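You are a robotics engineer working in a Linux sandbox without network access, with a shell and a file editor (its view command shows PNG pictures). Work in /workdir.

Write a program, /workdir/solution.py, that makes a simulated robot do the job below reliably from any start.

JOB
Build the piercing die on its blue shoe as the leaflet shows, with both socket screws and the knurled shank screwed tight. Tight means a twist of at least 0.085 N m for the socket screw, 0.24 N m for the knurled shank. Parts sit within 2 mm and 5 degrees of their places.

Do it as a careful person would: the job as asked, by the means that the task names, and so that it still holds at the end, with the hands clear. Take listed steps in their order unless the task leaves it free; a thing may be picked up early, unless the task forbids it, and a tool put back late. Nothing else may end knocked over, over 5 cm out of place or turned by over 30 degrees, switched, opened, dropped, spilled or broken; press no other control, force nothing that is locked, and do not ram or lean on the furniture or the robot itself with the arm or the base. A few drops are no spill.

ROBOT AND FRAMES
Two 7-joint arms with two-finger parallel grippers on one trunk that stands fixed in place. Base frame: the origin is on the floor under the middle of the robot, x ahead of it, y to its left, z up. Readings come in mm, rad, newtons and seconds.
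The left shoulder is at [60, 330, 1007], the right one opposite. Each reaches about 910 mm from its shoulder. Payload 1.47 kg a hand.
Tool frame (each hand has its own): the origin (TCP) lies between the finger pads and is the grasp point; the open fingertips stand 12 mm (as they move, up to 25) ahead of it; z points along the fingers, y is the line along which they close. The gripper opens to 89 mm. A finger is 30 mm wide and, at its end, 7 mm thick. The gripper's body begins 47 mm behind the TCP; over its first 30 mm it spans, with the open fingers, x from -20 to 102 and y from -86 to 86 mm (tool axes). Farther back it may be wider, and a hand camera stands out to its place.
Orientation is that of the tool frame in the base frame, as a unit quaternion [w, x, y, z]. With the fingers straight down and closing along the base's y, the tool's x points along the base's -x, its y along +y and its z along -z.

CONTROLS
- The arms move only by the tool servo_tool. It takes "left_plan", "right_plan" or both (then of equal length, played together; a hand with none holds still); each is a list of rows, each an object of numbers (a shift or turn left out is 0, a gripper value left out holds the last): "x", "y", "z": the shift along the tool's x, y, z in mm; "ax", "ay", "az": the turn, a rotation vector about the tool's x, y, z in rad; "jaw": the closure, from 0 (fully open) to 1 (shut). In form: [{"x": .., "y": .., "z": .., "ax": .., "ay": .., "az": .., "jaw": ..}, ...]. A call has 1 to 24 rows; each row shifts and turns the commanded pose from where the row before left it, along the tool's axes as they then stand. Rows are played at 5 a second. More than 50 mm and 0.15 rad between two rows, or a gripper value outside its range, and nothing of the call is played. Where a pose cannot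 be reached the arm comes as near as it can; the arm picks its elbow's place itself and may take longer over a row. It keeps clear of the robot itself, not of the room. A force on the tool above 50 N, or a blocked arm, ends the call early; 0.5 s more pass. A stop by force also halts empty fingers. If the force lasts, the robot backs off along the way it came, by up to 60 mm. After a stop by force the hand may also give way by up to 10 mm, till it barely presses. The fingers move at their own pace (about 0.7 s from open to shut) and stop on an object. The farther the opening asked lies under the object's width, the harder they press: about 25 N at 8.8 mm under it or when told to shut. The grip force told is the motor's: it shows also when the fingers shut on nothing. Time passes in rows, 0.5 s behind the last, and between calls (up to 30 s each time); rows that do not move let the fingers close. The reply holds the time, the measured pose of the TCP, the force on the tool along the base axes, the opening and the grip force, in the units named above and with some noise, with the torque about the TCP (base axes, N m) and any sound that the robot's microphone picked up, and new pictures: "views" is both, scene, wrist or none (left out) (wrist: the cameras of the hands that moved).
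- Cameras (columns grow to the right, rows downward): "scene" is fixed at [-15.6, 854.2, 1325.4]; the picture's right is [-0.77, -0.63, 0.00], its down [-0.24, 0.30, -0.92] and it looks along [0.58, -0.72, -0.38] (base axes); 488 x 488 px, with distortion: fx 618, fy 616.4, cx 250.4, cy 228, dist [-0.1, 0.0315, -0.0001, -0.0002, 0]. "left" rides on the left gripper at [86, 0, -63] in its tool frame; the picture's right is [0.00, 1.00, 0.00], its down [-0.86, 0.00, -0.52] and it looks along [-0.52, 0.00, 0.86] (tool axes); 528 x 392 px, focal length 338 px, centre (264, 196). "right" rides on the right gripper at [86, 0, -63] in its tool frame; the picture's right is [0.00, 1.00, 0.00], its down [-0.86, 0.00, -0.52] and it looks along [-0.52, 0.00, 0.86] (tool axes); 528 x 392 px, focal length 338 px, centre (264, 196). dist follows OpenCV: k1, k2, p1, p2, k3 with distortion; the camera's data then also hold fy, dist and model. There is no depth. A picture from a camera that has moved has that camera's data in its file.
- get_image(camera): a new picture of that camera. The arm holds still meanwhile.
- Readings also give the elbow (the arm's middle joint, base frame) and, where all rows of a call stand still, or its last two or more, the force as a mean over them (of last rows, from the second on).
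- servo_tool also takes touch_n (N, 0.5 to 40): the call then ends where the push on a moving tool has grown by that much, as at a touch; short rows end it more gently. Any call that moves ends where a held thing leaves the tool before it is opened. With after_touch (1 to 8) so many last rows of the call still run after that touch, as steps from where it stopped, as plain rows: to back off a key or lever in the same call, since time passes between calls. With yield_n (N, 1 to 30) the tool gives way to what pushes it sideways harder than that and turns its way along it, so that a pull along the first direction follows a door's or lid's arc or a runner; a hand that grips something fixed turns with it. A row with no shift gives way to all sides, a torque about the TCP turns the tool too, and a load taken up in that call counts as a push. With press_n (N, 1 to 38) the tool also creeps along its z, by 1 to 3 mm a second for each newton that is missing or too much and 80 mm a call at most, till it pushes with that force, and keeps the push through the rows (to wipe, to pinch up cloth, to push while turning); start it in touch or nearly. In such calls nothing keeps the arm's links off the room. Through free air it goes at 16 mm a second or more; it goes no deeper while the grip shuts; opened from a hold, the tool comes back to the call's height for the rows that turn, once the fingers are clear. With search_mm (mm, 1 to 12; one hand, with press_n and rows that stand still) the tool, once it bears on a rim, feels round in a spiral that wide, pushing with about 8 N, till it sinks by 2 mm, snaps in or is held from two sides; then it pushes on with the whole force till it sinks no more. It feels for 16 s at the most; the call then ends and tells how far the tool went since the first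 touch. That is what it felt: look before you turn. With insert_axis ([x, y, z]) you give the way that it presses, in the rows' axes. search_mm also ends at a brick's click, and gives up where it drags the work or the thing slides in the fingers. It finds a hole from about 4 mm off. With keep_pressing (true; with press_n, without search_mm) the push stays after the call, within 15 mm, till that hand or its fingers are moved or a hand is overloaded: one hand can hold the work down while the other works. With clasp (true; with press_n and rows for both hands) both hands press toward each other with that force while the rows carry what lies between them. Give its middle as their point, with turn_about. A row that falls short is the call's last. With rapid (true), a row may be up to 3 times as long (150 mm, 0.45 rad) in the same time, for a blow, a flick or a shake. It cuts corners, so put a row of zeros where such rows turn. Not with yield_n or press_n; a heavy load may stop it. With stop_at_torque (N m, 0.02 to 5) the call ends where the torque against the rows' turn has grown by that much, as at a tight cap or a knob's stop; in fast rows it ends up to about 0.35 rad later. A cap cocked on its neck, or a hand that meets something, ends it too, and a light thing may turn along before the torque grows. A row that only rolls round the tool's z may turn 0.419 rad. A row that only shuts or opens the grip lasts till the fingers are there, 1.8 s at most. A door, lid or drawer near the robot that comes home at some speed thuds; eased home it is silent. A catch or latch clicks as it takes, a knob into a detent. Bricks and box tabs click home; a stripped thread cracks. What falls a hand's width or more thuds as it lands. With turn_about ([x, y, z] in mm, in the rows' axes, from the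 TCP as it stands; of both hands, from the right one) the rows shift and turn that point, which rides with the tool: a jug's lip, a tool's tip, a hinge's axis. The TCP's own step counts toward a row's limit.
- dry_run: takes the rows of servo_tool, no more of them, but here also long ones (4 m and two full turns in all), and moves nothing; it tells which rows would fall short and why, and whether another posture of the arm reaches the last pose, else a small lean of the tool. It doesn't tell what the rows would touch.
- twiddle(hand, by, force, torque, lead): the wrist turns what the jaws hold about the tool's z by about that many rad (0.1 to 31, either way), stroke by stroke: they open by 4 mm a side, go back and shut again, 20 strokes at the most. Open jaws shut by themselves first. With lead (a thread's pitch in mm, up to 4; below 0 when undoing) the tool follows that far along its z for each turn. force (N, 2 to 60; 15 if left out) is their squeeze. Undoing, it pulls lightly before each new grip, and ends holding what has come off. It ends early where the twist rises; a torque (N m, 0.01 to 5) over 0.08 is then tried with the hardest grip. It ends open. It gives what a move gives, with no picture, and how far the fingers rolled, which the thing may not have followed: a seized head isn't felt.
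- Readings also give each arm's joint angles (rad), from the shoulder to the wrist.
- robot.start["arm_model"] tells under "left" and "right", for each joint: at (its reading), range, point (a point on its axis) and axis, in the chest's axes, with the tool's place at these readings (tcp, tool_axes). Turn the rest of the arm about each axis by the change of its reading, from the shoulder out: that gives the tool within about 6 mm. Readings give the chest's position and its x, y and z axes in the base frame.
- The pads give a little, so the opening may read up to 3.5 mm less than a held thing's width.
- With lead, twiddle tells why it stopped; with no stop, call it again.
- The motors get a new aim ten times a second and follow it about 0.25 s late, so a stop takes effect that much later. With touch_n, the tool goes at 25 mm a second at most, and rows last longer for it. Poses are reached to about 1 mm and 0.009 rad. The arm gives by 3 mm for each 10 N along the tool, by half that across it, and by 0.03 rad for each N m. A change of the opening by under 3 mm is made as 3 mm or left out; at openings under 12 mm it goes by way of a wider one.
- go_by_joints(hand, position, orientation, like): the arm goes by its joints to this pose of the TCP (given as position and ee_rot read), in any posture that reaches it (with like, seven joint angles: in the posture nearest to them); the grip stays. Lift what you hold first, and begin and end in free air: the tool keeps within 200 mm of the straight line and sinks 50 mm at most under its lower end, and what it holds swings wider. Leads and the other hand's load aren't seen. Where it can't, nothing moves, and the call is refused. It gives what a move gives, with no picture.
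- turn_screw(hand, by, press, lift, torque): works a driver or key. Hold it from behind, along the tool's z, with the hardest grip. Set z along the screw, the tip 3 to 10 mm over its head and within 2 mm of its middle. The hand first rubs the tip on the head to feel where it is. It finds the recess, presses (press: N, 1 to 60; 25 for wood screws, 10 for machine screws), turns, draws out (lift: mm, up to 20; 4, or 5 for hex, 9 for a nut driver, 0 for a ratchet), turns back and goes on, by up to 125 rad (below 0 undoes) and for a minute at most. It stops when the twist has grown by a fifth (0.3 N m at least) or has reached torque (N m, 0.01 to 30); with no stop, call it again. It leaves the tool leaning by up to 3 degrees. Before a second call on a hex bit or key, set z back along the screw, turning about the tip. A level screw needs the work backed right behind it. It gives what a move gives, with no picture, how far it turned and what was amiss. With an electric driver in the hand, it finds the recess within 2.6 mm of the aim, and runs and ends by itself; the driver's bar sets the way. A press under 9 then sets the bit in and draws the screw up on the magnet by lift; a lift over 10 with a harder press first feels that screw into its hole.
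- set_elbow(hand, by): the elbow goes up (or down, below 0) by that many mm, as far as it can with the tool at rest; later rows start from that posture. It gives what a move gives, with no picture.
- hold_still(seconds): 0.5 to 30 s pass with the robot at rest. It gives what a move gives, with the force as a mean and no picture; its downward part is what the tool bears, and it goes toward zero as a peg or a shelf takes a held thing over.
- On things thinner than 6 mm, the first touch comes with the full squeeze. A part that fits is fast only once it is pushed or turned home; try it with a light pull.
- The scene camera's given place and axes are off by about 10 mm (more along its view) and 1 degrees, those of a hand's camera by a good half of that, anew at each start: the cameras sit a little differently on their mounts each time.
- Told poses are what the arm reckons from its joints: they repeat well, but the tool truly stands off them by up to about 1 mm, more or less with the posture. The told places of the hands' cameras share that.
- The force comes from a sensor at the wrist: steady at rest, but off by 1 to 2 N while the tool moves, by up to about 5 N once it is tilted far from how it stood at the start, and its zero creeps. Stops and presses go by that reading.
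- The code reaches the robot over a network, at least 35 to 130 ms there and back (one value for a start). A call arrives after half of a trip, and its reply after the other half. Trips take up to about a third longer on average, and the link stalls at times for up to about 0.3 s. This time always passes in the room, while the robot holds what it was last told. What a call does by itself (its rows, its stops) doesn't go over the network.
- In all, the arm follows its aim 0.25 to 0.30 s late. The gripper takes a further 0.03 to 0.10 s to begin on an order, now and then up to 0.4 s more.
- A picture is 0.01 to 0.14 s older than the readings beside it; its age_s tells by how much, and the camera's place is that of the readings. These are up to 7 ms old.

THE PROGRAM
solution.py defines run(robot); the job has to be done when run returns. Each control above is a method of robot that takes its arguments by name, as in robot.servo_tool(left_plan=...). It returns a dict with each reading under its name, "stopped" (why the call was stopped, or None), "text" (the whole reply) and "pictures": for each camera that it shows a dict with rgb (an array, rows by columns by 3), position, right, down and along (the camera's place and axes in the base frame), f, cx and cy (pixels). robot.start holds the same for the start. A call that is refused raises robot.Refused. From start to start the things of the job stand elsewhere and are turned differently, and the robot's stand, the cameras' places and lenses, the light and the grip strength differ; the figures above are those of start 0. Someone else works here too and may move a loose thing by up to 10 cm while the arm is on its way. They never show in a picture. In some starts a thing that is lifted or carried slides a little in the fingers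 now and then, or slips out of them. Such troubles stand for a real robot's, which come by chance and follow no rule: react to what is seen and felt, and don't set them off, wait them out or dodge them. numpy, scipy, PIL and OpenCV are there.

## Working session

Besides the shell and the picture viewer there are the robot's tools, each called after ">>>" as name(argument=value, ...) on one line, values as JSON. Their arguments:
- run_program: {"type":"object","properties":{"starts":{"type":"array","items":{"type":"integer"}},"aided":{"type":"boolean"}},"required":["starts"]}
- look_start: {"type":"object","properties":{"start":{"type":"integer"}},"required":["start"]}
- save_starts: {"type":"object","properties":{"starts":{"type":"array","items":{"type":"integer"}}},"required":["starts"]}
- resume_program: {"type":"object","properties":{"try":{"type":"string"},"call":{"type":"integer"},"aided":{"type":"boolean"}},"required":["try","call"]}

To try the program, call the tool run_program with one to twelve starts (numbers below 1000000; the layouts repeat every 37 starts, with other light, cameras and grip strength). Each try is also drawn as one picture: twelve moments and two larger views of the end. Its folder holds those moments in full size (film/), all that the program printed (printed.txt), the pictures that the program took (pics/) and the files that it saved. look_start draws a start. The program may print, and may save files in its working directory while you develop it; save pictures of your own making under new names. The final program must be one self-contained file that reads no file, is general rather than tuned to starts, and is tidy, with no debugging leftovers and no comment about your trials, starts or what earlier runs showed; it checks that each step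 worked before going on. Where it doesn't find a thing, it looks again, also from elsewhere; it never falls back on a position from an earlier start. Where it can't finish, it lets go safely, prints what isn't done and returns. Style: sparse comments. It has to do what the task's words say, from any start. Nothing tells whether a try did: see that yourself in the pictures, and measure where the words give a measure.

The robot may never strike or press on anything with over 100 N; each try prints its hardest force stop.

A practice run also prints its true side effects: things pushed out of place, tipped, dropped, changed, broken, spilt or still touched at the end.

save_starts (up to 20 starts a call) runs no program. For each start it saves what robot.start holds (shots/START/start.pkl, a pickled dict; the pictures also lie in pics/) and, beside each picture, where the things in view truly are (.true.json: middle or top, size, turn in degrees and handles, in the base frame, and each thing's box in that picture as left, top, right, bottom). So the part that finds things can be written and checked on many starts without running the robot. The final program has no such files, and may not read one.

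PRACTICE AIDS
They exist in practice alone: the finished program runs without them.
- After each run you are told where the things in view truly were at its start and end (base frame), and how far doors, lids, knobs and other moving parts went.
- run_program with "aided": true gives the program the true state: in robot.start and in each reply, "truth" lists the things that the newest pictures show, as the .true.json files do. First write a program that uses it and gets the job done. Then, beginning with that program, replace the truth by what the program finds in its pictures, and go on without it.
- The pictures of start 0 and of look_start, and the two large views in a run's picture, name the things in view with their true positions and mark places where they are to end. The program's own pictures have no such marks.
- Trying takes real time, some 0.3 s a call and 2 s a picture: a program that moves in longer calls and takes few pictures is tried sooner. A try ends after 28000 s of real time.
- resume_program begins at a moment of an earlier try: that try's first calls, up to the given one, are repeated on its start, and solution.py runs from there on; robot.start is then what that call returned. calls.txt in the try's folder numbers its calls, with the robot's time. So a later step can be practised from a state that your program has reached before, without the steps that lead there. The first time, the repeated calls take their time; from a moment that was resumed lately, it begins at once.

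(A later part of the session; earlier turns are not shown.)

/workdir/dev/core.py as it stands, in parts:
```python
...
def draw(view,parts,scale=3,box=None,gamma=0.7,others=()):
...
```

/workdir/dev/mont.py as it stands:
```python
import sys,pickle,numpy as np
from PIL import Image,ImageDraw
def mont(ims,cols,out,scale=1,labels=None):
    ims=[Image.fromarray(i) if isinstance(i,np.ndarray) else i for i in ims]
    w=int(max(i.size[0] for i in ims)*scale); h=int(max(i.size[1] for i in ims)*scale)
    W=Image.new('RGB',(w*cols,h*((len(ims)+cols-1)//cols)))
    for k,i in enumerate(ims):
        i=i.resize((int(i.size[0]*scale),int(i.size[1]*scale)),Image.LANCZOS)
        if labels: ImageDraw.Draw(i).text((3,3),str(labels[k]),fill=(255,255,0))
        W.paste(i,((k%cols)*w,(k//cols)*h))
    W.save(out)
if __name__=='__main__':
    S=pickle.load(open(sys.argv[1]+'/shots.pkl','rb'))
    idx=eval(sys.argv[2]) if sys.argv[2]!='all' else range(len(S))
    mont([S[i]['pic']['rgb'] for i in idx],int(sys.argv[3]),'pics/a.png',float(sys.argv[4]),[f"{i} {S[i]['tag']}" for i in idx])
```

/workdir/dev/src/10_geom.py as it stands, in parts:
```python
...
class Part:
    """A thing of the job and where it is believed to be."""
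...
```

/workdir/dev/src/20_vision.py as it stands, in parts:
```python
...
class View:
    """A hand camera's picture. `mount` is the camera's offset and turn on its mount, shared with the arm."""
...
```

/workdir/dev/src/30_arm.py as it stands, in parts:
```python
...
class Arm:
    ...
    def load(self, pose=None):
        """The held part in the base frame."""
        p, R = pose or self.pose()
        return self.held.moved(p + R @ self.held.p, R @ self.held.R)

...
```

View /workdir/pics/a.png

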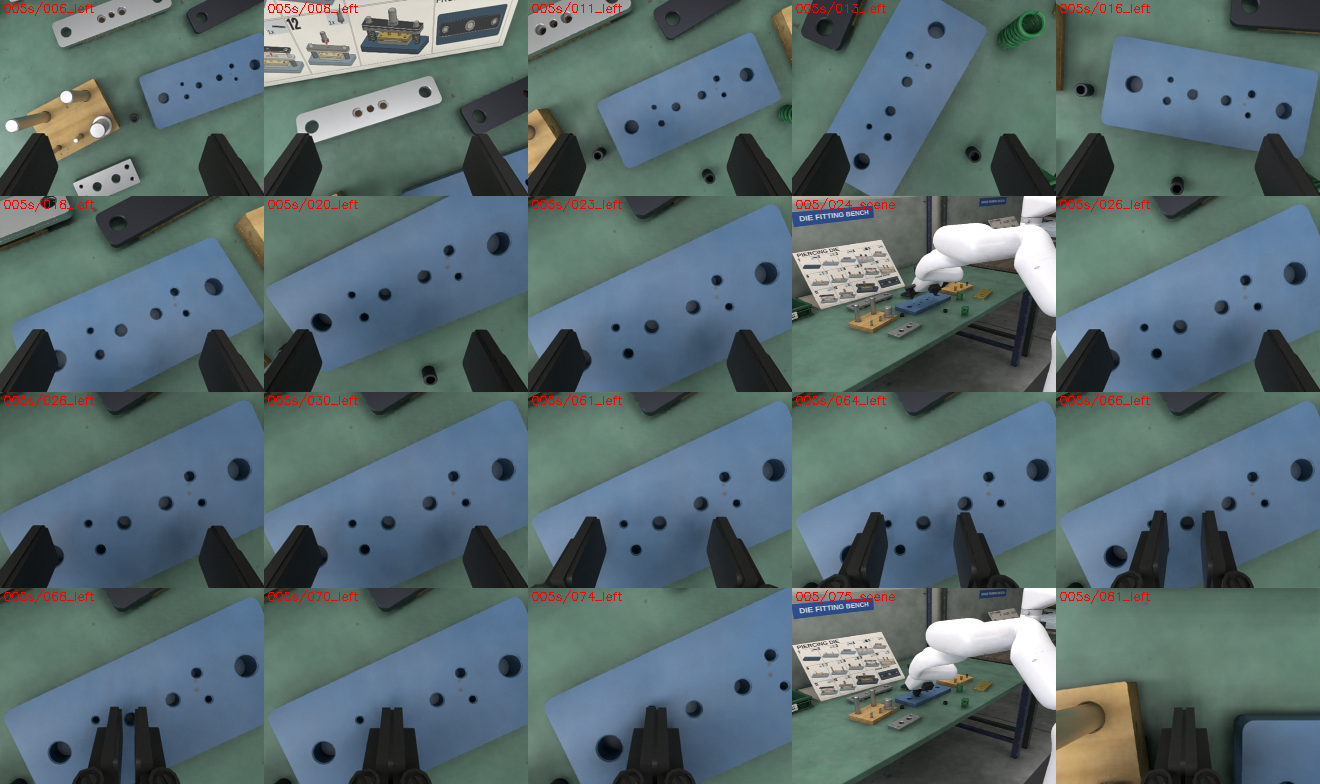

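```bash
cd /workdir/dev; python3 - <<'E'
import cv2,glob
from mont import mont
fs=sorted(glob.glob('/workdir/runs/004_start0/pics/*.png'))[3:10]+sorted(glob.glob('/workdir/runs/003_start0/pics/*.png'))[3:16]
ims=[]
for f in fs[:20]:
    im=cv2.resize(cv2.imread(f),(200,148)); cv2.putText(im,f[14:17]+f[-14:-4],(3,12),0,0.4,(0,0,255)); ims.append(im[...,::-1])
mont(ims,5,'/workdir/pics/a.png')
E
```

```text
(no output)
```

View /workdir/pics/a.png

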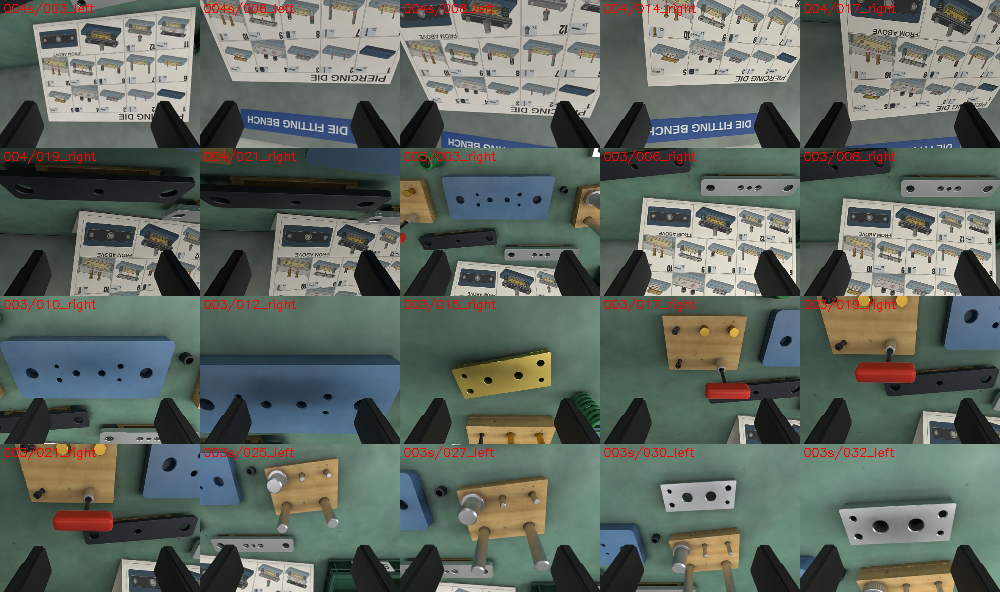

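```bash
cd /workdir/dev; python3 - <<'E'
import cv2,numpy as np
a=cv2.imread('/workdir/runs/004_start0/pics/008_left.png')[::-1,::-1][130:392]
b=cv2.imread('/workdir/runs/004_start0/pics/017_right.png')[::-1,::-1][110:392]
cv2.imwrite('/workdir/pics/a.png',cv2.resize(np.vstack([a,b]),None,fx=2.4,fy=2.4,interpolation=cv2.INTER_CUBIC))
E
```

```text
(no output)
```

View /workdir/pics/a.png

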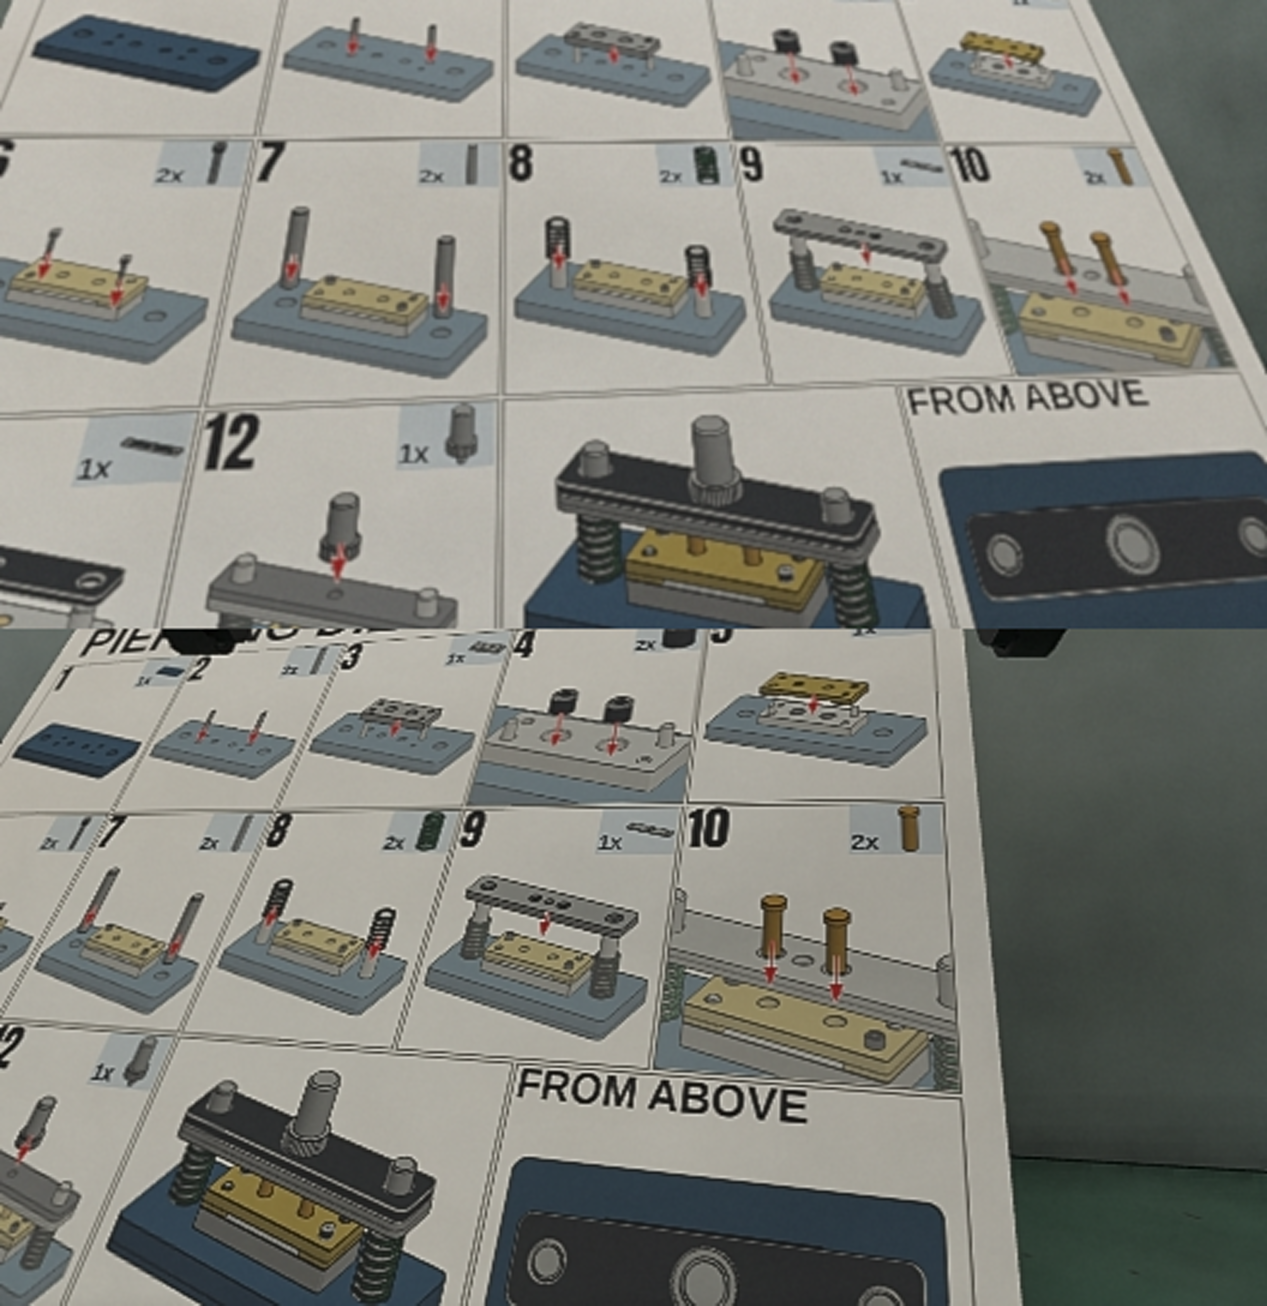

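```bash
cd /workdir/runs; for s in 2 3 7 11 12; do echo == $s; grep -E "DROP|found|SKIP|plan|seen|shut|TROUBLE|down|search" 010_start$s/log.txt | grep -v "stopped on its way" | grep -v "slipped out" | cut -c1-170 | awk '{$2="";print}' | sed 's/  */ /g' | head -75; done
```

```text
== 2
18 plan dowel left 25 -2 10.9 11.0
19 seen dowel [ 0.2 -0.51 0. ] 0.0 score 0.83 #0
22 shut 8.2 28.3 [-0.3 0.9 1.5] [-0.84 -0.18 -0.25]
24 DROP dowel [686.73 239.64 787.69]
28 found dowel [704.59 257.85 766.43] [-0.65 -0.75 0.11] -96.7 T[[704,258,766,-41,90],[689,198,768,-92,0]]
28 plan dowel left 45 -131 10.0 11.0
30 seen dowel [ 0.03 -0.02 0. ] -0.14 score 0.49 #4
33 shut 8.2 27.6 [-0.3 1.2 1.3] [ 0.58 -0.31 -0.01]
41 down [ 3.73 -2.08 14.68] [0.9 1. 2.7]
46 found dowel [724.43 -18.02 765.35] [-0.91 0.41 0.01] 76.9 T[[726,-17,766,66,90],[689,198,768,-92,0]]
46 plan dowel right 45 -24 10.6 8.8
47 seen dowel [0.32 0.04 0. ] -0.01 score 0.6 #9
50 shut 8.2 28.1 [-0.7 -1.2 0. ] [-0.97 0.39 0.43]
58 down [-0.86 0.55 8.72] [ 0.8 0.3 -0.2]
61 plan dowel left 32 -17 10.9 11.0
63 seen dowel [ 0.13 -0.65 0. ] 0.0 score 0.85 #12
66 shut 8.2 28.3 [0.5 0.5 1.7] [ 0.2 -0.31 0.02]
68 DROP dowel [691.8 199.59 790.4 ]
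72 found dowel [632.81 192.57 748.68] [-0.96 -0.22 0.16] -154.8 T[[698,-4,769,40,0],[633,193,751,-42,111]]
72 plan dowel left 36 13 0.3 9.9
73 seen dowel [-0.02 -0.1 0. ] -0.12 score 0.47 #16
94 plan die block right 25 100 10.5 10.4
96 seen die block [-0.16 -0.27 0. ] 0.03 score 0.94 #23
99 shut 47.9 28.2 [-1.8 -2. 5. ] [1.32 0.15 2.95]
101 DROP die block [590.25 183.38 795.51]
106 found die block [590.22 184.08 746.9 ] [0. 0. 1.] -83.1 T[[590,184,747,-83,0]]
106 plan die block right 25 97 10.6 10.4
108 seen die block [-0.65 -0.37 0. ] -0.11 score 0.94 #27
111 shut 47.9 27.5 [-0.9 -1. 0.8] [-0.42 0.06 0.05]
118 down [-0.58 0.32 -0.49] [-0.9 0.2 0.6]
121 plan bush left 14 -30 11.0 9.7
123 plan bush left 14 -30 11.0 9.7
124 plan bush left 14 -30 11.0 9.7
125 plan bush left 14 -30 11.0 9.7
126 plan bush right 8 30 11.0 9.8
128 seen bush [ 0.08 -0.37 0. ] 0.0 score 0.69 #30
131 shut 15.6 28.3 [ 0.2 -0.5 0.4] [ 0.25 -0.08 -0.57]
133 DROP bush [619.02 -31.58 802.5 ]
137 found bush [618.57 -31.05 746.9 ] [0. 0. 1.] -30.8 T[[619,-30,747,-61,0],[657,-192,747,-101,0]]
137 plan bush right 8 29 11.0 9.8
138 seen bush [0.29 0.1 0. ] 0.0 score 0.69 #34
141 shut 15.6 28.0 [ 0. -0.5 0.1] [-0.41 0. -0.07]
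145 down [-0.2 -0.95 12.24] [-0.4 -0.8 0.5]
146 search [-8.6 -1.25 7.55] [-0.1 -2.7 8.1]
152 plan stripper right 10 -93 4.9 10.4
153 seen stripper [0.65 0.03 0. ] -0.16 score 0.99 #37
156 shut 47.9 27.8 [ 0.1 -0.7 0.3] [ 0.12 -0.11 -0.2 ]
158 DROP stripper [ 596.5 -309.36 803.2 ]
162 found stripper [ 597.68 -306.72 745.4 ] [0. 0. 1.] -94.9 T[[599,-307,746,-95,0]]
162 plan stripper right 10 -95 3.9 10.4
163 seen stripper [ 0.5 -0.08 0. ] -0.17 score 0.95 #41
166 shut 47.9 27.8 [-0.2 -0.8 0.1] [ 0.12 0.04 -0.4 ]
172 down [ 2. -0.09 7.79] [-0.3 -0.1 -1.9]
173 search [0.46 0.7 7.19] [-1.1 0.5 5. ]
174 TROUBLE the stripper does not go in
180 down [1.7 0.11 7.74] [ 0.2 -0.1 -2.7]
181 search [ 0.42 -3.64 7.44] [-5.5 0.7 6.9]
182 TROUBLE the stripper does not go in
188 down [ 1.89 -1.14 7.82] [-0.4 -0.4 -2.1]
189 search [-0.16 -2.77 7.02] [-4.2 0.2 7.4]
190 TROUBLE the stripper does not go in
190 SKIP stripper the stripper does not go in
== 3
18 plan dowel left 25 -3 11.0 11.0
19 seen dowel [-0.03 -0.07 0. ] 0.0 score 0.7 #0
22 shut 8.0 27.8 [-0.5 -0.3 -0.1] [0.09 0.24 0.26]
24 DROP dowel [638.21 247.32 805.18]
28 found dowel [607.57 241.41 743.3 ] [-0.98 -0.2 0.02] -119.6 T[[608,242,744,-79,90],[667,199,768,-78,0]]
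28 plan dowel right 55 -168 9.8 10.9
31 seen dowel [-0.06 0.14 0. ] -0.26 score 0.31 #4
34 shut 8.0 27.3 [-0.3 1.1 1.5] [ 0.36 0.08 -0.04]
== 7
18 plan dowel left 25 -8 11.0 11.0
19 seen dowel [0.71 0.5 0. ] 0.0 score 0.85 #0
22 shut 8.0 20.8 [ 0.2 -0.1 0.4] [0.32 0.12 0.05]
24 DROP dowel [672.46 228.74 792.2 ]
28 found dowel [675.1 213.94 761.38] [ 0.28 -0.96 0.09] -27.6 T[[670,230,768,-110,0],[676,186,768,-83,0]]
28 plan dowel none
28 plan dowel none
28 TROUBLE there is no room to take the dowel
28 plan dowel none
28 plan dowel none
28 TROUBLE there is no room to take the dowel
28 plan dowel none
28 plan dowel none
28 TROUBLE there is no room to take the dowel
28 SKIP dowel there is no room to take the dowel
28 plan dowel none
28 plan dowel none
28 TROUBLE there is no room to take the dowel
28 plan dowel none
28 plan dowel none
28 TROUBLE there is no room to take the dowel
28 plan dowel none
28 plan dowel none
28 TROUBLE there is no room to take the dowel
28 plan dowel none
28 plan dowel none
28 TROUBLE there is no room to take the dowel
28 SKIP dowel there is no room to take the dowel
28 plan pillar left 25 -8 11.0 11.0
29 seen pillar [0.8 0.45 0. ] 0.0 score 0.74 #4
32 shut 17.7 21.1 [0.3 0.3 0.4] [ 0.08 -0.84 0.11]
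34 DROP pillar [727.23 224.86 784. ]
41 plan pillar left 25 -8 10.9 11.0
42 plan pillar left 25 -8 10.9 11.0
43 plan pillar left 25 -8 10.9 11.0
44 plan pillar left 25 -8 10.9 11.0
45 plan pillar left 25 -8 10.9 11.0
46 plan pillar left 25 -8 10.9 11.0
47 plan spring left 40 -45 11.0 11.0
48 seen spring [ 0.29 -0.52 0. ] 0.0 score 0.69 #8
51 shut 26.8 21.0 [ 0.4 -0.4 0.2] [0.27 0.05 0.36]
53 DROP spring [530.95 -85.13 788.82]
62 plan spring left 40 -45 11.0 11.0
63 seen spring [ 0.61 -0.01 0. ] 0.0 score 0.58 #12
66 shut 26.8 20.9 [ 0. 0.1 -0.1] [-0.54 0.18 0.06]
73 down [-0.14 0.58 -0.58] [-0.7 -0.1 3.3]
108 plan die block right 25 116 10.4 10.4
110 seen die block [ 0.48 -0.17 0. ] -0.25 score 0.91 #27
113 shut 48.1 20.7 [-0.6 -2.4 2.5] [ 0.25 -0.17 -0.06]
115 DROP die block [577.16 172.18 794.6 ]
120 found die block [578.06 173.48 747.1 ] [0. 0. 1.] -63.3 T[[579,173,747,-63,0]]
120 plan die block left 32 -63 10.6 10.5
121 plan die block left 32 -63 10.6 10.5
122 plan die block left 32 -63 10.6 10.5
123 plan bush right 8 60 10.8 11.0
125 seen bush [0.13 0.46 0. ] 0.0 score 0.71 #31
128 shut 16.0 21.2 [-0.5 0.3 0.2] [ 0.08 -0.13 0.43]
130 DROP bush [570.41 20.68 806.1 ]
135 found bush [574.08 17.95 747.1 ] [0. 0. 1.] -16.0 T[[575,18,747,-98,0],[569,-14,747,-67,0]]
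135 plan bush right 8 74 10.7 11.0
137 seen bush [ 0.06 -0.16 0. ] 0.0 score 0.76 #35
140 shut 16.0 21.1 [-0.4 0. 0.2] [-0.48 -0.17 -0.47]
144 down [ 0.09 -0.79 -1.53] [0.3 0.5 2.7]
149 plan bush right 8 30 11.0 10.4
150 seen bush [ 0.76 -0.05 0. ] 0.0 score 0.73 #38
153 shut 16.0 21.0 [-0.2 0.1 0.3] [ 0.03 0.18 -0.17]
155 DROP bush [554.2 -24.81 786.5 ]
159 found bush [553.83 -25.62 747.1 ] [0. 0. 1.] -12.5 T[[709,-31,769,-143,0],[554,-25,747,-54,0]]
159 plan bush right 8 32 11.0 10.4
160 seen bush [0.4 0.42 0. ] 0.0 score 0.76 #42
163 shut 16.0 20.9 [-0.2 0. 0.2] [-0.25 0.04 0.13]
167 down [ 0.24 -0.29 -0.15] [-1.1 -0.4 3.7]
172 plan stripper right 10 69 10.5 10.2
173 seen stripper [ 0.21 -0.36 0. ] -0.02 score 0.92 #45
176 shut 48.1 20.6 [0.5 0.3 0.1] [ 0.3 -0.17 -0.2 ]
== 11
18 plan dowel left 25 -8 11.0 11.0
19 seen dowel [ 1.12 -0.56 0. ] 0.0 score 0.65 #0
22 shut 7.9 27.9 [ 0. -0.1 -0.4] [0.76 0.34 0.35]
24 DROP dowel [669.49 234.83 785.8 ]
28 found dowel [640.35 189.46 744.29] [-0.48 -0.88 0.01] -37.7 T[[641,188,744,-35,90],[684,190,768,-68,0]]
28 plan dowel right 45 61 7.7 8.8
30 seen dowel [0.1 0. 0. ] 0.0 score 0.31 #4
33 shut 7.9 27.5 [ 0. -0.9 0.9] [-0.14 -0.14 -0.34]
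== 12
18 plan dowel left 25 -9 11.0 11.0
19 seen dowel [0.42 0.1 0. ] 0.0 score 0.8 #0
22 shut 8.0 28.0 [ 0.1 -0.2 -0.2] [0.58 0.16 0.48]
24 DROP dowel [669.52 221.13 790.57]
28 found dowel [669.56 221.01 784.4 ] [0. 0.01 1. ] 9.6 T[[670,221,784,-59,0],[678,172,768,-69,0]]
28 plan dowel left 25 -5 11.0 11.0
29 seen dowel [ 0.25 -0.66 0. ] 0.0 score 0.72 #4
32 shut 8.0 28.2 [ 0.2 -0.3 0.3] [ 0.37 -0.45 0.05]
38 down [ 0.65 -0.38 -0.44] [-1.1 0.2 3.8]
41 plan dowel left 32 6 10.7 11.0
42 seen dowel [ 0.59 -0.03 0. ] 0.0 score 0.67 #7
45 shut 8.0 28.2 [ 0. -0.4 0.2] [ 0.77 -0.18 0.65]
47 DROP dowel [680.22 170.6 807.47]
51 found dowel [671.13 190.98 765.56] [-0.36 0.93 0.03] 36.1 T[[698,-4,769,-54,0],[671,191,766,-159,90]]
51 plan dowel left 36 -69 10.5 9.9
52 plan dowel left 36 -69 10.5 9.9
53 plan dowel left 36 -69 10.5 9.9
54 plan die block right 25 102 10.5 10.4
56 seen die block [-0.18 0.45 0. ] -0.09 score 0.89 #11
59 shut 48.0 27.7 [-2.3 -1.3 3.7] [-0.57 0.22 -0.22]
61 DROP die block [576.91 205.64 777.97]
66 found die block [582.07 204.32 747.07] [0. 0. 1.] -79.7 T[[582,204,747,-80,0]]
66 plan die block right 25 100 10.5 10.4
68 seen die block [-0.14 0.13 0. ] -0.12 score 0.88 #15
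71 shut 48.0 28.0 [-1.2 -0.6 1.5] [-0.45 0.01 -0.22]
76 down [ 0.28 -0.21 1.38] [ 0.6 0.4 -1.6]
79 plan bush left 14 -30 11.0 9.7
81 seen bush [0.6 0.09 0. ] 0.0 score 0.58 #18
84 shut 16.0 27.9 [-0.1 -0.3 0.1] [ 0.17 -0.9 0.82]
86 DROP bush [555.35 10.7 787.17]
90 found bush [555.25 10.38 747.07] [0. 0. 1.] -5.0 T[[555,10,747,-70,0],[592,-39,747,-78,0]]
90 plan bush left 14 -35 11.0 9.7
91 seen bush [-0.56 -0.14 0. ] 0.0 score 0.57 #22
94 shut 16.0 27.8 [ 0.1 -0.4 0.2] [0.27 0.21 0.22]
102 plan bush right 8 30 11.0 9.8
104 seen bush [-0.02 -0.13 0. ] 0.0 score 0.67 #23
107 shut 16.0 28.0 [-0.3 -0.4 0.4] [0.62 0.21 0.96]
109 DROP bush [593.69 -37.51 810.77]
113 found bush [593.51 -36.55 747.07] [0. 0. 1.] 7.4 T[[560,60,747,-81,0],[594,-37,747,-92,0]]
113 plan bush right 8 22 10.9 9.8
114 seen bush [-0.06 -0.29 0. ] 0.0 score 0.69 #27
117 shut 15.7 27.6 [-0.3 -0.4 0.6] [ 0.39 -0.24 0.36]
124 down [ 1.18 0.42 13.08] [-0.4 -0.8 0.6]
125 search [-1.25 -2.32 8.69] [ 2.9 10.3 7. ]
131 plan stripper right 10 85 2.9 10.0
132 seen stripper [ 0.31 -0.44 0. ] 0.04 score 0.96 #30
135 shut 48.0 28.5 [-1.2 -0.5 0.8] [-0.38 0.22 0.03]
137 DROP stripper [ 587.75 -286.32 801.97]
141 found stripper [ 588.02 -285.69 745.57] [0. 0. 1.] -96.1 T[[588,-287,746,-96,0]]
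141 plan stripper right 10 84 3.2 10.0
142 seen stripper [-0.13 -1.07 0. ] -0.03 score 0.98 #34
145 shut 48.0 27.7 [ 0. -0.3 0.4] [-0.1 -0.38 0.63]
149 down [ 1.16 -1.13 9.2 ] [-0.5 -0.8 -1.4]
150 search [ 0.01 -4.12 8.2 ] [2.8 7.3 3.9]
151 TROUBLE the stripper does not go in
157 down [ 1.35 -0.53 8.05] [-0.6 -0.3 -1.6]
158 search [ 0.11 -3.92 8.04] [3. 6.8 4.1]
159 TROUBLE the stripper does not go in
162 down [ 1.11 -0.37 8.06] [-0.4 -0.5 -2.1]
163 search [-0.16 -4.14 7.96] [2.5 7.8 2.9]
164 TROUBLE the stripper does not go in
164 SKIP stripper the stripper does not go in
```

```bash
cd /workdir/runs; for s in 0 5 17 21 29; do echo == $s; grep -E "left the tool|found|TROUBLE|search|wiggled|tow |dragged|hooked|Not" 010_start$s/log.txt | grep -v "stopped on its way" | cut -c1-170 | awk '{$2="";print}' | sed 's/  */ /g' | head -30; grep -E "inhand|^ *[0-9]+ +[0-9]+ (die|down) " 010_start$s/log.txt | awk '{$1="";$2="";print}' | sed 's/  */ /g; s/score//; s/#[0-9]*//' | paste - - - | cut -c1-150; done
```

```text
== 0
18 tow backing plate -1 10 4 19 [ 832.49 -189.97 752.7 ] -83
22 hooked [ 0.6 -0.14 -3.89] [-1.8 0.7 4.3]
23 dragged True [ 0.35 0.96 -3.59] [-1.1 3.8 2.1]
27 found backing plate [ 833.42 -188.26 757.3 ] [0.01 0. 1. ] -82.4 T[[834,-189,757,-82,0]]
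27 tow backing plate 1 8.0 34 52 [ 762.89 -483.28 739.7 ] -118
30 hooked [ 0.49 0.2 -3.57] [-0.7 0.4 3.7]
32 dragged True [ 1.13 0.64 -1.69] [-0.5 1.4 5.1]
36 found backing plate [ 755.6 -477.2 743.56] [-0.06 0.03 1. ] -111.2 T[[756,-478,744,-111,0]]
36 tow backing plate 1 9.8 4 -19 [ 741.81 -503.15 739.7 ] -114
39 hooked [ 0.34 0.2 -1.7 ] [-0.8 0.9 1.2]
40 dragged True [ 1.14 0.85 -0.99] [-0.3 3.2 1.8]
44 found backing plate [ 743.38 -500.65 743.7 ] [0. 0. 1.] -112.3 T[[743,-501,744,-112,0]]
 inhand [ 0.2 0. -0. ] -0.37 0.69 	 die [ 0.06 0.04 -0.06] 0.02  0.96	 down [ 0.75 -0.22 -0.11] [-2.9 1.8 3.8]
 inhand [ 0.14 -0. -0.18] -0.51 0.67 	 die [ 0.14 -0.06 -0.08] 0.01  0.93	 down [ 0.75 -0.04 -0.33] [-2.2 1.2 3. ]
 inhand [-0.47 -0. -0.11] 0.09 0.84 	 die [ 0.1 -0.08 0.23] -0.04  0.94	 down [ 0.57 0.07 -0.31] [1.1 0.2 0.4]
== 5
18 tow backing plate -1 9.9 12 21 [ 803.93 -236.45 747.94] -97
22 hooked [ 0.86 -0.38 -3.14] [-0.3 -0.1 1.4]
23 dragged True [ 2.94 0.71 -1.89] [0.5 1.2 0.3]
27 found backing plate [ 806.7 -233. 755.68] [0.01 0. 1. ] -96.7 T[[807,-233,757,-97,0]]
27 tow backing plate 1 8.3 25 61 [ 756.96 -451.36 738.96] -111
30 hooked [ 0.52 0.22 -3.83] [0.1 0.6 1.4]
32 dragged True [ 2.82 1.44 -1.84] [3.1 1.8 3. ]
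36 found backing plate [ 754.84 -448.34 742.96] [0. 0. 1.] -107.4 T[[756,-448,744,-107,0]]
59 search [ 0.11 0.32 -2.77] [ 0.7 -0.5 0.5]
69 * servo_tool stopped in row 5 (right hand): the held thing left the tool; the commanded pose is now the measured one
69 TROUBLE the die block slipped out of the fingers
73 found die block [547.77 142.79 746.46] [0. 0. 1.] -91.5 T[[548,143,747,-91,0]]
96 search [-0.36 0.73 8.98] [ 0.3 -0.4 0.6]
112 search [ 0.43 -1.62 6.57] [0. 0.5 0.3]
 inhand [ 0.15 -0. 1.42] -0.33 0.85 	 die [0.15 0.34 0.55] -0.03  0.97	 down [0.52 0.35 0.92] [-1.4 0.1 4.3]
 inhand [ 0.46 -0. -2.63] -0.58 0.68 	 die [0.31 0.21 0.51] -0.03  0.95	 down [ 0.84 -0.23 11.3 ] [ 0.1 -0.3 0.3]
 inhand [-0.66 0. -0.78] 0.52 0.82 	 die [ 0.22 -0.44 -0.3 ] -0.06  0.93	 down [ 0.66 -0.28 -0.59] [-0.7 0.7 -3.7]
 inhand [-0.48 0. -1.41] 2.25 0.84 	 die [0.36 0.18 0.05] 0.08  0.66	 down [ 0.85 0.12 12.38] [-2.4 1.3 5.9]
 inhand [-0.36 0. -1.63] 0.09 0.7 	 die [ 0.02 0.29 -0.32] -0.03  0.75	 down [ 0.49 -0.07 12.47] [-2.9 -1.9 6. ]
 inhand [ 0.2 -0. 0.43] 1.55 0.7 	 die [ 0.21 -0.19 -0.42] 0.01  0.96	 down [ 0.24 -0.04 0.11] [-0.7 0.4 0.8]
 inhand [-0.71 -0. 0.6 ] 1.0 0.62 	 die [0.2 0.26 0.21] -0.07  0.86	 down [0.11 0.36 4.88] [ 0.1 0. -0.6]
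 inhand [ 0.7 -0. 0.26] -0.99 0.58 	 die [-0.02 -0.06 -0.39] 0.02  0.86	 down [-0.15 -0.58 4.1 ] [ 0.1 -0.2 -0.3]
 die [-0.15 0. 0.86] -0.06  0.79		
== 17
18 tow backing plate 1 8.3 43 30 [ 736.89 -529.35 740.23] -115
22 hooked [-0.08 0.29 -4.92] [0. 0. 1.3]
24 dragged True [ 1.85 5.96 -1.92] [2.4 4.1 7.6]
28 found backing plate [ 721.71 -519.8 744.23] [0. 0. 1.] -103.7 T[[722,-519,744,-104,0]]
49 search [ 0.83 -1.08 1.75] [0.1 2.4 9.3]
75 search [-3.31 3.07 9.57] [0. 0.2 1.3]
187 * servo_tool stopped in row 4 (left hand): the held thing left the tool; the commanded pose is now the measured one
 inhand [ 0.42 -0. 0.35] -0.74 0.6 	 die [ 0.25 -0.33 0.62] -0.05  0.99	 down [ 0.44 -0.24 0.53] [-2.7 0.9 5.3]
 inhand [ 0.23 -0. 2.4 ] -0.45 0.63 	 die [ 0.47 -0.39 0.57] -0.03  0.97	 down [ 1.02 -0.52 2.57] [-2.6 0.3 6.5]
 inhand [-0.74 -0. -1.3 ] 0.37 0.72 	 die [-2.05 0.45 -0.61] -0.22  0.88	 down [-1.9 1.08 -1.4 ] [ 1. 1. -3.6]
 inhand [-0.98 0. -0.82] 3.22 0.73 	 die [-1.37 0.25 0.59] -0.44  0.9	 down [-0.7 0.19 13.05] [-3.4 1.9 6.3]
 inhand [ 0.02 0. -0.52] -0.53 0.65 	 die [-2.3 1.02 -0.87] -0.34  0.76	 down [-2.2 0.81 8.69] [ 0.3 0.5 -1. ]
 inhand [-0.09 0. -0.65] 1.29 0.78 	 die [-2.19 0.58 -0.62] -0.27  0.83	 down [-1.48 0.8 -0.67] [ 1. 0.9 -1.4]
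 inhand [-0.34 0. 0.39] 0.43 0.61 	 die [-1.87 0.65 -0.35] -0.35  0.89	 down [-1.63 0.85 3.09] [ 0.2 -0.6 0.3]
 inhand [ 0.23 -0. 0.09] -0.27 0.77 	 die [-1.92 0.89 -0.48] -0.33  0.86	 down [-2.16 0.82 3.17] [ 0.7 -0.3 0.9]
 die [-1.27 0.65 0.36] -0.47  0.8		
== 21
18 tow backing plate -1 10 10 -6 [ 821.51 -264.11 749.87] -89
22 hooked [ 0.46 0.12 -3.91] [ 1.1 -0.2 1.2]
23 dragged True [ 0.6 0.13 -3. ] [ 0.2 0.3 -0.4]
27 found backing plate [ 822.28 -260.47 756.41] [0.01 0. 1. ] -89.4 T[[823,-261,757,-89,0]]
27 tow backing plate 1 10 34 23 [ 740.87 -525.51 739.53] -126
30 hooked [ 0.66 -0.31 -3.59] [ 0.5 -0.9 0.8]
32 dragged True [ 1.38 0.75 -0.81] [2.5 0.9 4.3]
36 found backing plate [ 729.15 -517.4 743.53] [0. 0. 1.] -115.9 T[[730,-517,744,-116,0]]
80 search [-0.87 -0.16 4.44] [-0.3 -0.1 0.7]
195 * servo_tool stopped in row 4 (left hand): the held thing left the tool; the commanded pose is now the measured one
 inhand [-0.18 0. -0.5 ] 0.19 0.49 	 die [-0.74 0.04 -0.32] 0.06  0.98	 down [-0.13 0.15 -0.2 ] [-1. -0.7 3. ]
 inhand [ 0.13 0. -0.61] -0.45 0.6 	 die [0.03 0.1 0.02] 0.03  0.97	 down [ 0.3 -0.11 -0.45] [-1.3 -1. 3.7]
 inhand [-1.04 0. -0.71] 0.41 0.84 	 die [-0.07 -1.12 -0.2 ] -0.01  0.95	 down [ 0.11 -0.96 -0.62] [-0.1 2.2 -1.4]
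 inhand [-1.25 0. -4.18] 3.88 0.73 	 die [-0.7 -0.39 -0.22] 0.07  0.69	 down [-0.93 0.08 11.14] [-1.8 -0.1 -0.2]
 inhand [-0.61 -0. -1.03] 1.42 0.68 	 die [-0.61 -0.67 -0.02] 0.04  0.71	 down [-0.33 -1.02 8.05] [1.2 0. 0.2]
 inhand [-0.23 0. 0.48] 1.25 0.72 	 die [-0.75 -0.25 0.03] 0.03  0.98	 down [-0.37 0.33 -0.14] [0.1 0.1 1.3]
 inhand [-0.45 -0. 0.76] 0.64 0.72 	 die [-0.47 0.17 0.34] 0.03  0.83	 down [-0.87 -0.2 4.84] [-0.3 0. 0.2]
 inhand [-0.45 -0. -0.46] 0.64 0.68 	 die [-0.3 -0.49 0.25] -0.02  0.88	 down [ 0.18 -0.48 3.28] [-0.4 -0.5 0.2]
 die [-0.09 0.34 0.33] -0.02  0.71		
== 29
18 tow backing plate -1 6.4 4 3 [ 858.89 -211.93 753.37] -105
22 hooked [ 0.12 0.71 -4.15] [-0.4 -0.8 0.6]
23 dragged True [ 1.69 -0.01 -2.65] [ 1. -2.3 2.1]
27 found backing plate [ 861.25 -210.18 754.78] [-0.09 0.03 1. ] -104.6 T[[861,-211,757,-105,0]]
27 tow backing plate 1 6.1 34 39 [ 786.8 -476.52 740.37] -126
30 hooked [ 0.59 0.19 -1.79] [-0.1 -0.9 1.7]
32 dragged True [ 1.03 -1.67 -1.75] [ 2.5 -1.2 3.7]
36 found backing plate [ 783.36 -472.31 744.37] [0. 0. 1.] -121.2 T[[783,-473,744,-121,0]]
77 found die block [603.75 267.35 747.87] [0. 0. 1.] -97.9 T[[604,266,747,-98,0]]
 inhand [ 0.36 -0. -0.15] -0.63 0.75 	 die [0.37 0.1 0.73] -0.02  0.99	 down [ 0.56 0.08 -0.27] [-1.2 0.6 4.1]
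 inhand [ 0.27 -0. 0.32] -0.47 0.79 	 die [ 0.26 -0.17 0.75] 0.0  0.97	 down [ 0.5 -0.24 0.47] [-1.7 0.8 4.2]
```

```bash
cd /workdir/dev; cat show.py; tail -8 core.py; python3 - <<'E'
from core import *
ims=[]
for run in ('010_start4','010_start5','010_start17','010_start21'):
    for r in pickle.load(open(f'/workdir/runs/{run}/rec.pkl','rb')):
        if r['tag'].startswith('inhand') and r['parts'][0][0]=='bush':
            v=View.__new__(View); v.__dict__.update({k:r[k] for k in('rgb','focal','centre','tool_R','tcp','width','mount')})
            p=Part(*r['parts'][0]); ims.append(draw(v,[p],5,(p.middle,32,40),0.45))
mont(ims,4,'/workdir/pics/a.png')
E
```

```text
from core import *
R=recs(sys.argv[1]); idx=eval(sys.argv[2]) if sys.argv[2]!='all' else range(len(R))
cols=int(sys.argv[3]); hw=int(sys.argv[4]); hh=int(sys.argv[5]); sc=int(sys.argv[6])
mont([draw(R[i][1],R[i][2],sc,((R[i][2][0].middle if R[i][2] else R[i][1].tcp),hw,hh),others=R[i][2]) for i in idx],cols,'/workdir/pics/a.png',1,[f'{i} {R[i][0]}' for i in idx])
    for r in pickle.load(open(f'/workdir/runs/{run}/rec.pkl','rb')):
        v=View.__new__(View); v.__dict__.update({k:r[k] for k in('rgb','focal','centre','tool_R','tcp','width','mount')})
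        v.image=cv2.GaussianBlur(16*np.sqrt(v.rgb.astype(np.float32)+6),(0,0),0.6)
        out.append((r['tag'],v,[Part(*p) for p in r['parts']]))
    return out
def truth(*a): return ''
def dev_mode(*a): return False
def dev(*a): return False
```

View /workdir/pics/a.png

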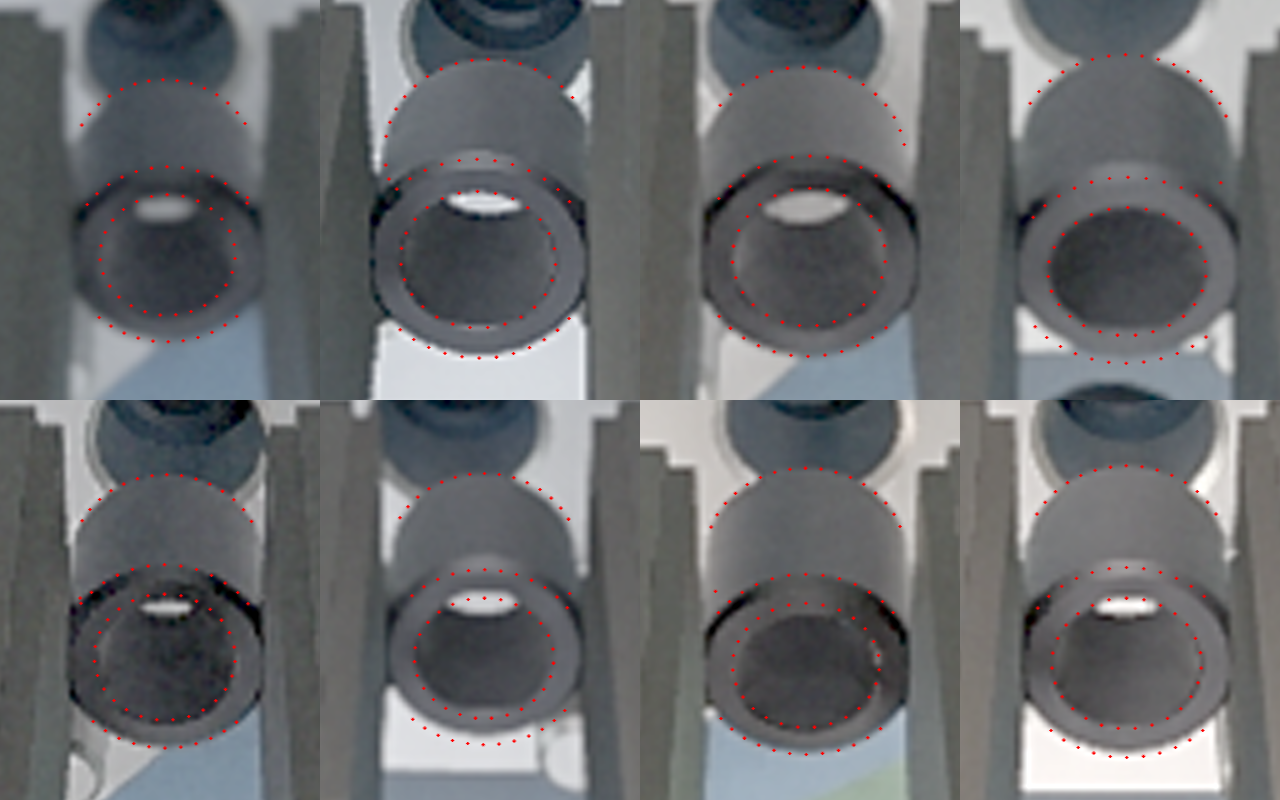

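```bash
cd /workdir/dev; sed -n '/ 28 .* plan dowel/,/ 94 /p' ../runs/010_start2/log.txt | grep -vE "guess|spot" | cut -c1-200 | awk '{$2="";print}' | sed 's/  */ /g'; python3 show.py 010_start2 "[4,5,9,10,11,13,14,16]" 4 66 60 3 >/dev/null; python3 -c "
import cv2; im=cv2.imread('/workdir/pics/a.png'); cv2.imwrite('/workdir/pics/a.png',cv2.resize(im,None,fx=.85,fy=.85,interpolation=cv2.INTER_AREA))"
```

```text
28 plan dowel left 45 -131 10.0 11.0
30 seen dowel [ 0.03 -0.02 0. ] -0.14 score 0.49 #4
33 shut 8.2 27.6 [-0.3 1.2 1.3] [ 0.58 -0.31 -0.01]
36 inhand [-2.49 -0. 7.99] 4.83 0.39 #5
36 die [0.63 0.03 0.49] 0.07 score 0.99
40 above [-0.34 0.07 19.19] entry 16.0 early 0.0
41 * servo_tool stopped in row 4 (left hand): the force on the tool changed by as much as was asked; the commanded pose now lies on the row's line, as far along as the tool got
41 down [ 3.73 -2.08 14.68] [0.9 1. 2.7]
42 * servo_tool the left tool went since the first touch: [-1.0, 4.3, -10.0] | stopped in row 2 (left hand): the held thing left the tool; the commanded pose is now the measured one
42 TROUBLE the dowel slipped out of the fingers
46 found dowel [724.43 -18.02 765.35] [-0.91 0.41 0.01] 76.9 T[[726,-17,766,66,90],[689,198,768,-92,0]]
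46 plan dowel right 45 -24 10.6 8.8
47 seen dowel [0.32 0.04 0. ] -0.01 score 0.6 #9
50 shut 8.2 28.1 [-0.7 -1.2 0. ] [-0.97 0.39 0.43]
52 * servo_tool right hand out of reach, approached as far as the arm can: row 16 (row 16: the arm is stretched; short by 2.0 mm and 0.087 rad)
52 TROUBLE the right arm was stopped on its way
53 inhand [-0.07 0. -1.11] -0.02 0.54 #10
53 die [-0.43 0.79 -0.01] -0.05 score 0.65
57 above [-1.34 0.8 19.45] entry 16.0 early 8.5
58 down [-0.86 0.55 8.72] [ 0.8 0.3 -0.2]
61 sits [0.03 0.01 0.16] 0.84 T[[698,-4,769,40,0],[689,198,768,-92,0]] #11
61 plan dowel left 32 -17 10.9 11.0
63 seen dowel [ 0.13 -0.65 0. ] 0.0 score 0.85 #12
66 shut 8.2 28.3 [0.5 0.5 1.7] [ 0.2 -0.31 0.02]
68 DROP dowel [691.8 199.59 790.4 ]
69 TROUBLE the dowel slipped out of the fingers
72 found dowel [632.81 192.57 748.68] [-0.96 -0.22 0.16] -154.8 T[[698,-4,769,40,0],[633,193,751,-42,111]]
72 plan dowel left 36 13 0.3 9.9
73 seen dowel [-0.02 -0.1 0. ] -0.12 score 0.47 #16
75 * servo_tool stopped in row 3 (left hand): the force on the tool changed by as much as was asked; the commanded pose now lies on the row's line, as far along as the tool got
78 * servo_tool left hand out of reach, approached as far as the arm can: row 2 (row 2: joint 5, 7 at its end (1 is at the shoulder); short by 36.0 mm and 0.07 rad)
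78 TROUBLE the left arm was stopped on its way
86 * servo_tool left hand out of reach, approached as far as the arm can: row 5 (row 5: joint 1 at its end (1 is at the shoulder); short by 21.0 mm and 0.0 rad)
86 TROUBLE the left arm was stopped on its way
94 * servo_tool left hand out of reach, approached as far as the arm can: row 5 (row 5: joint 1 at its end (1 is at the shoulder); short by 23.0 mm and 0.0 rad)
```

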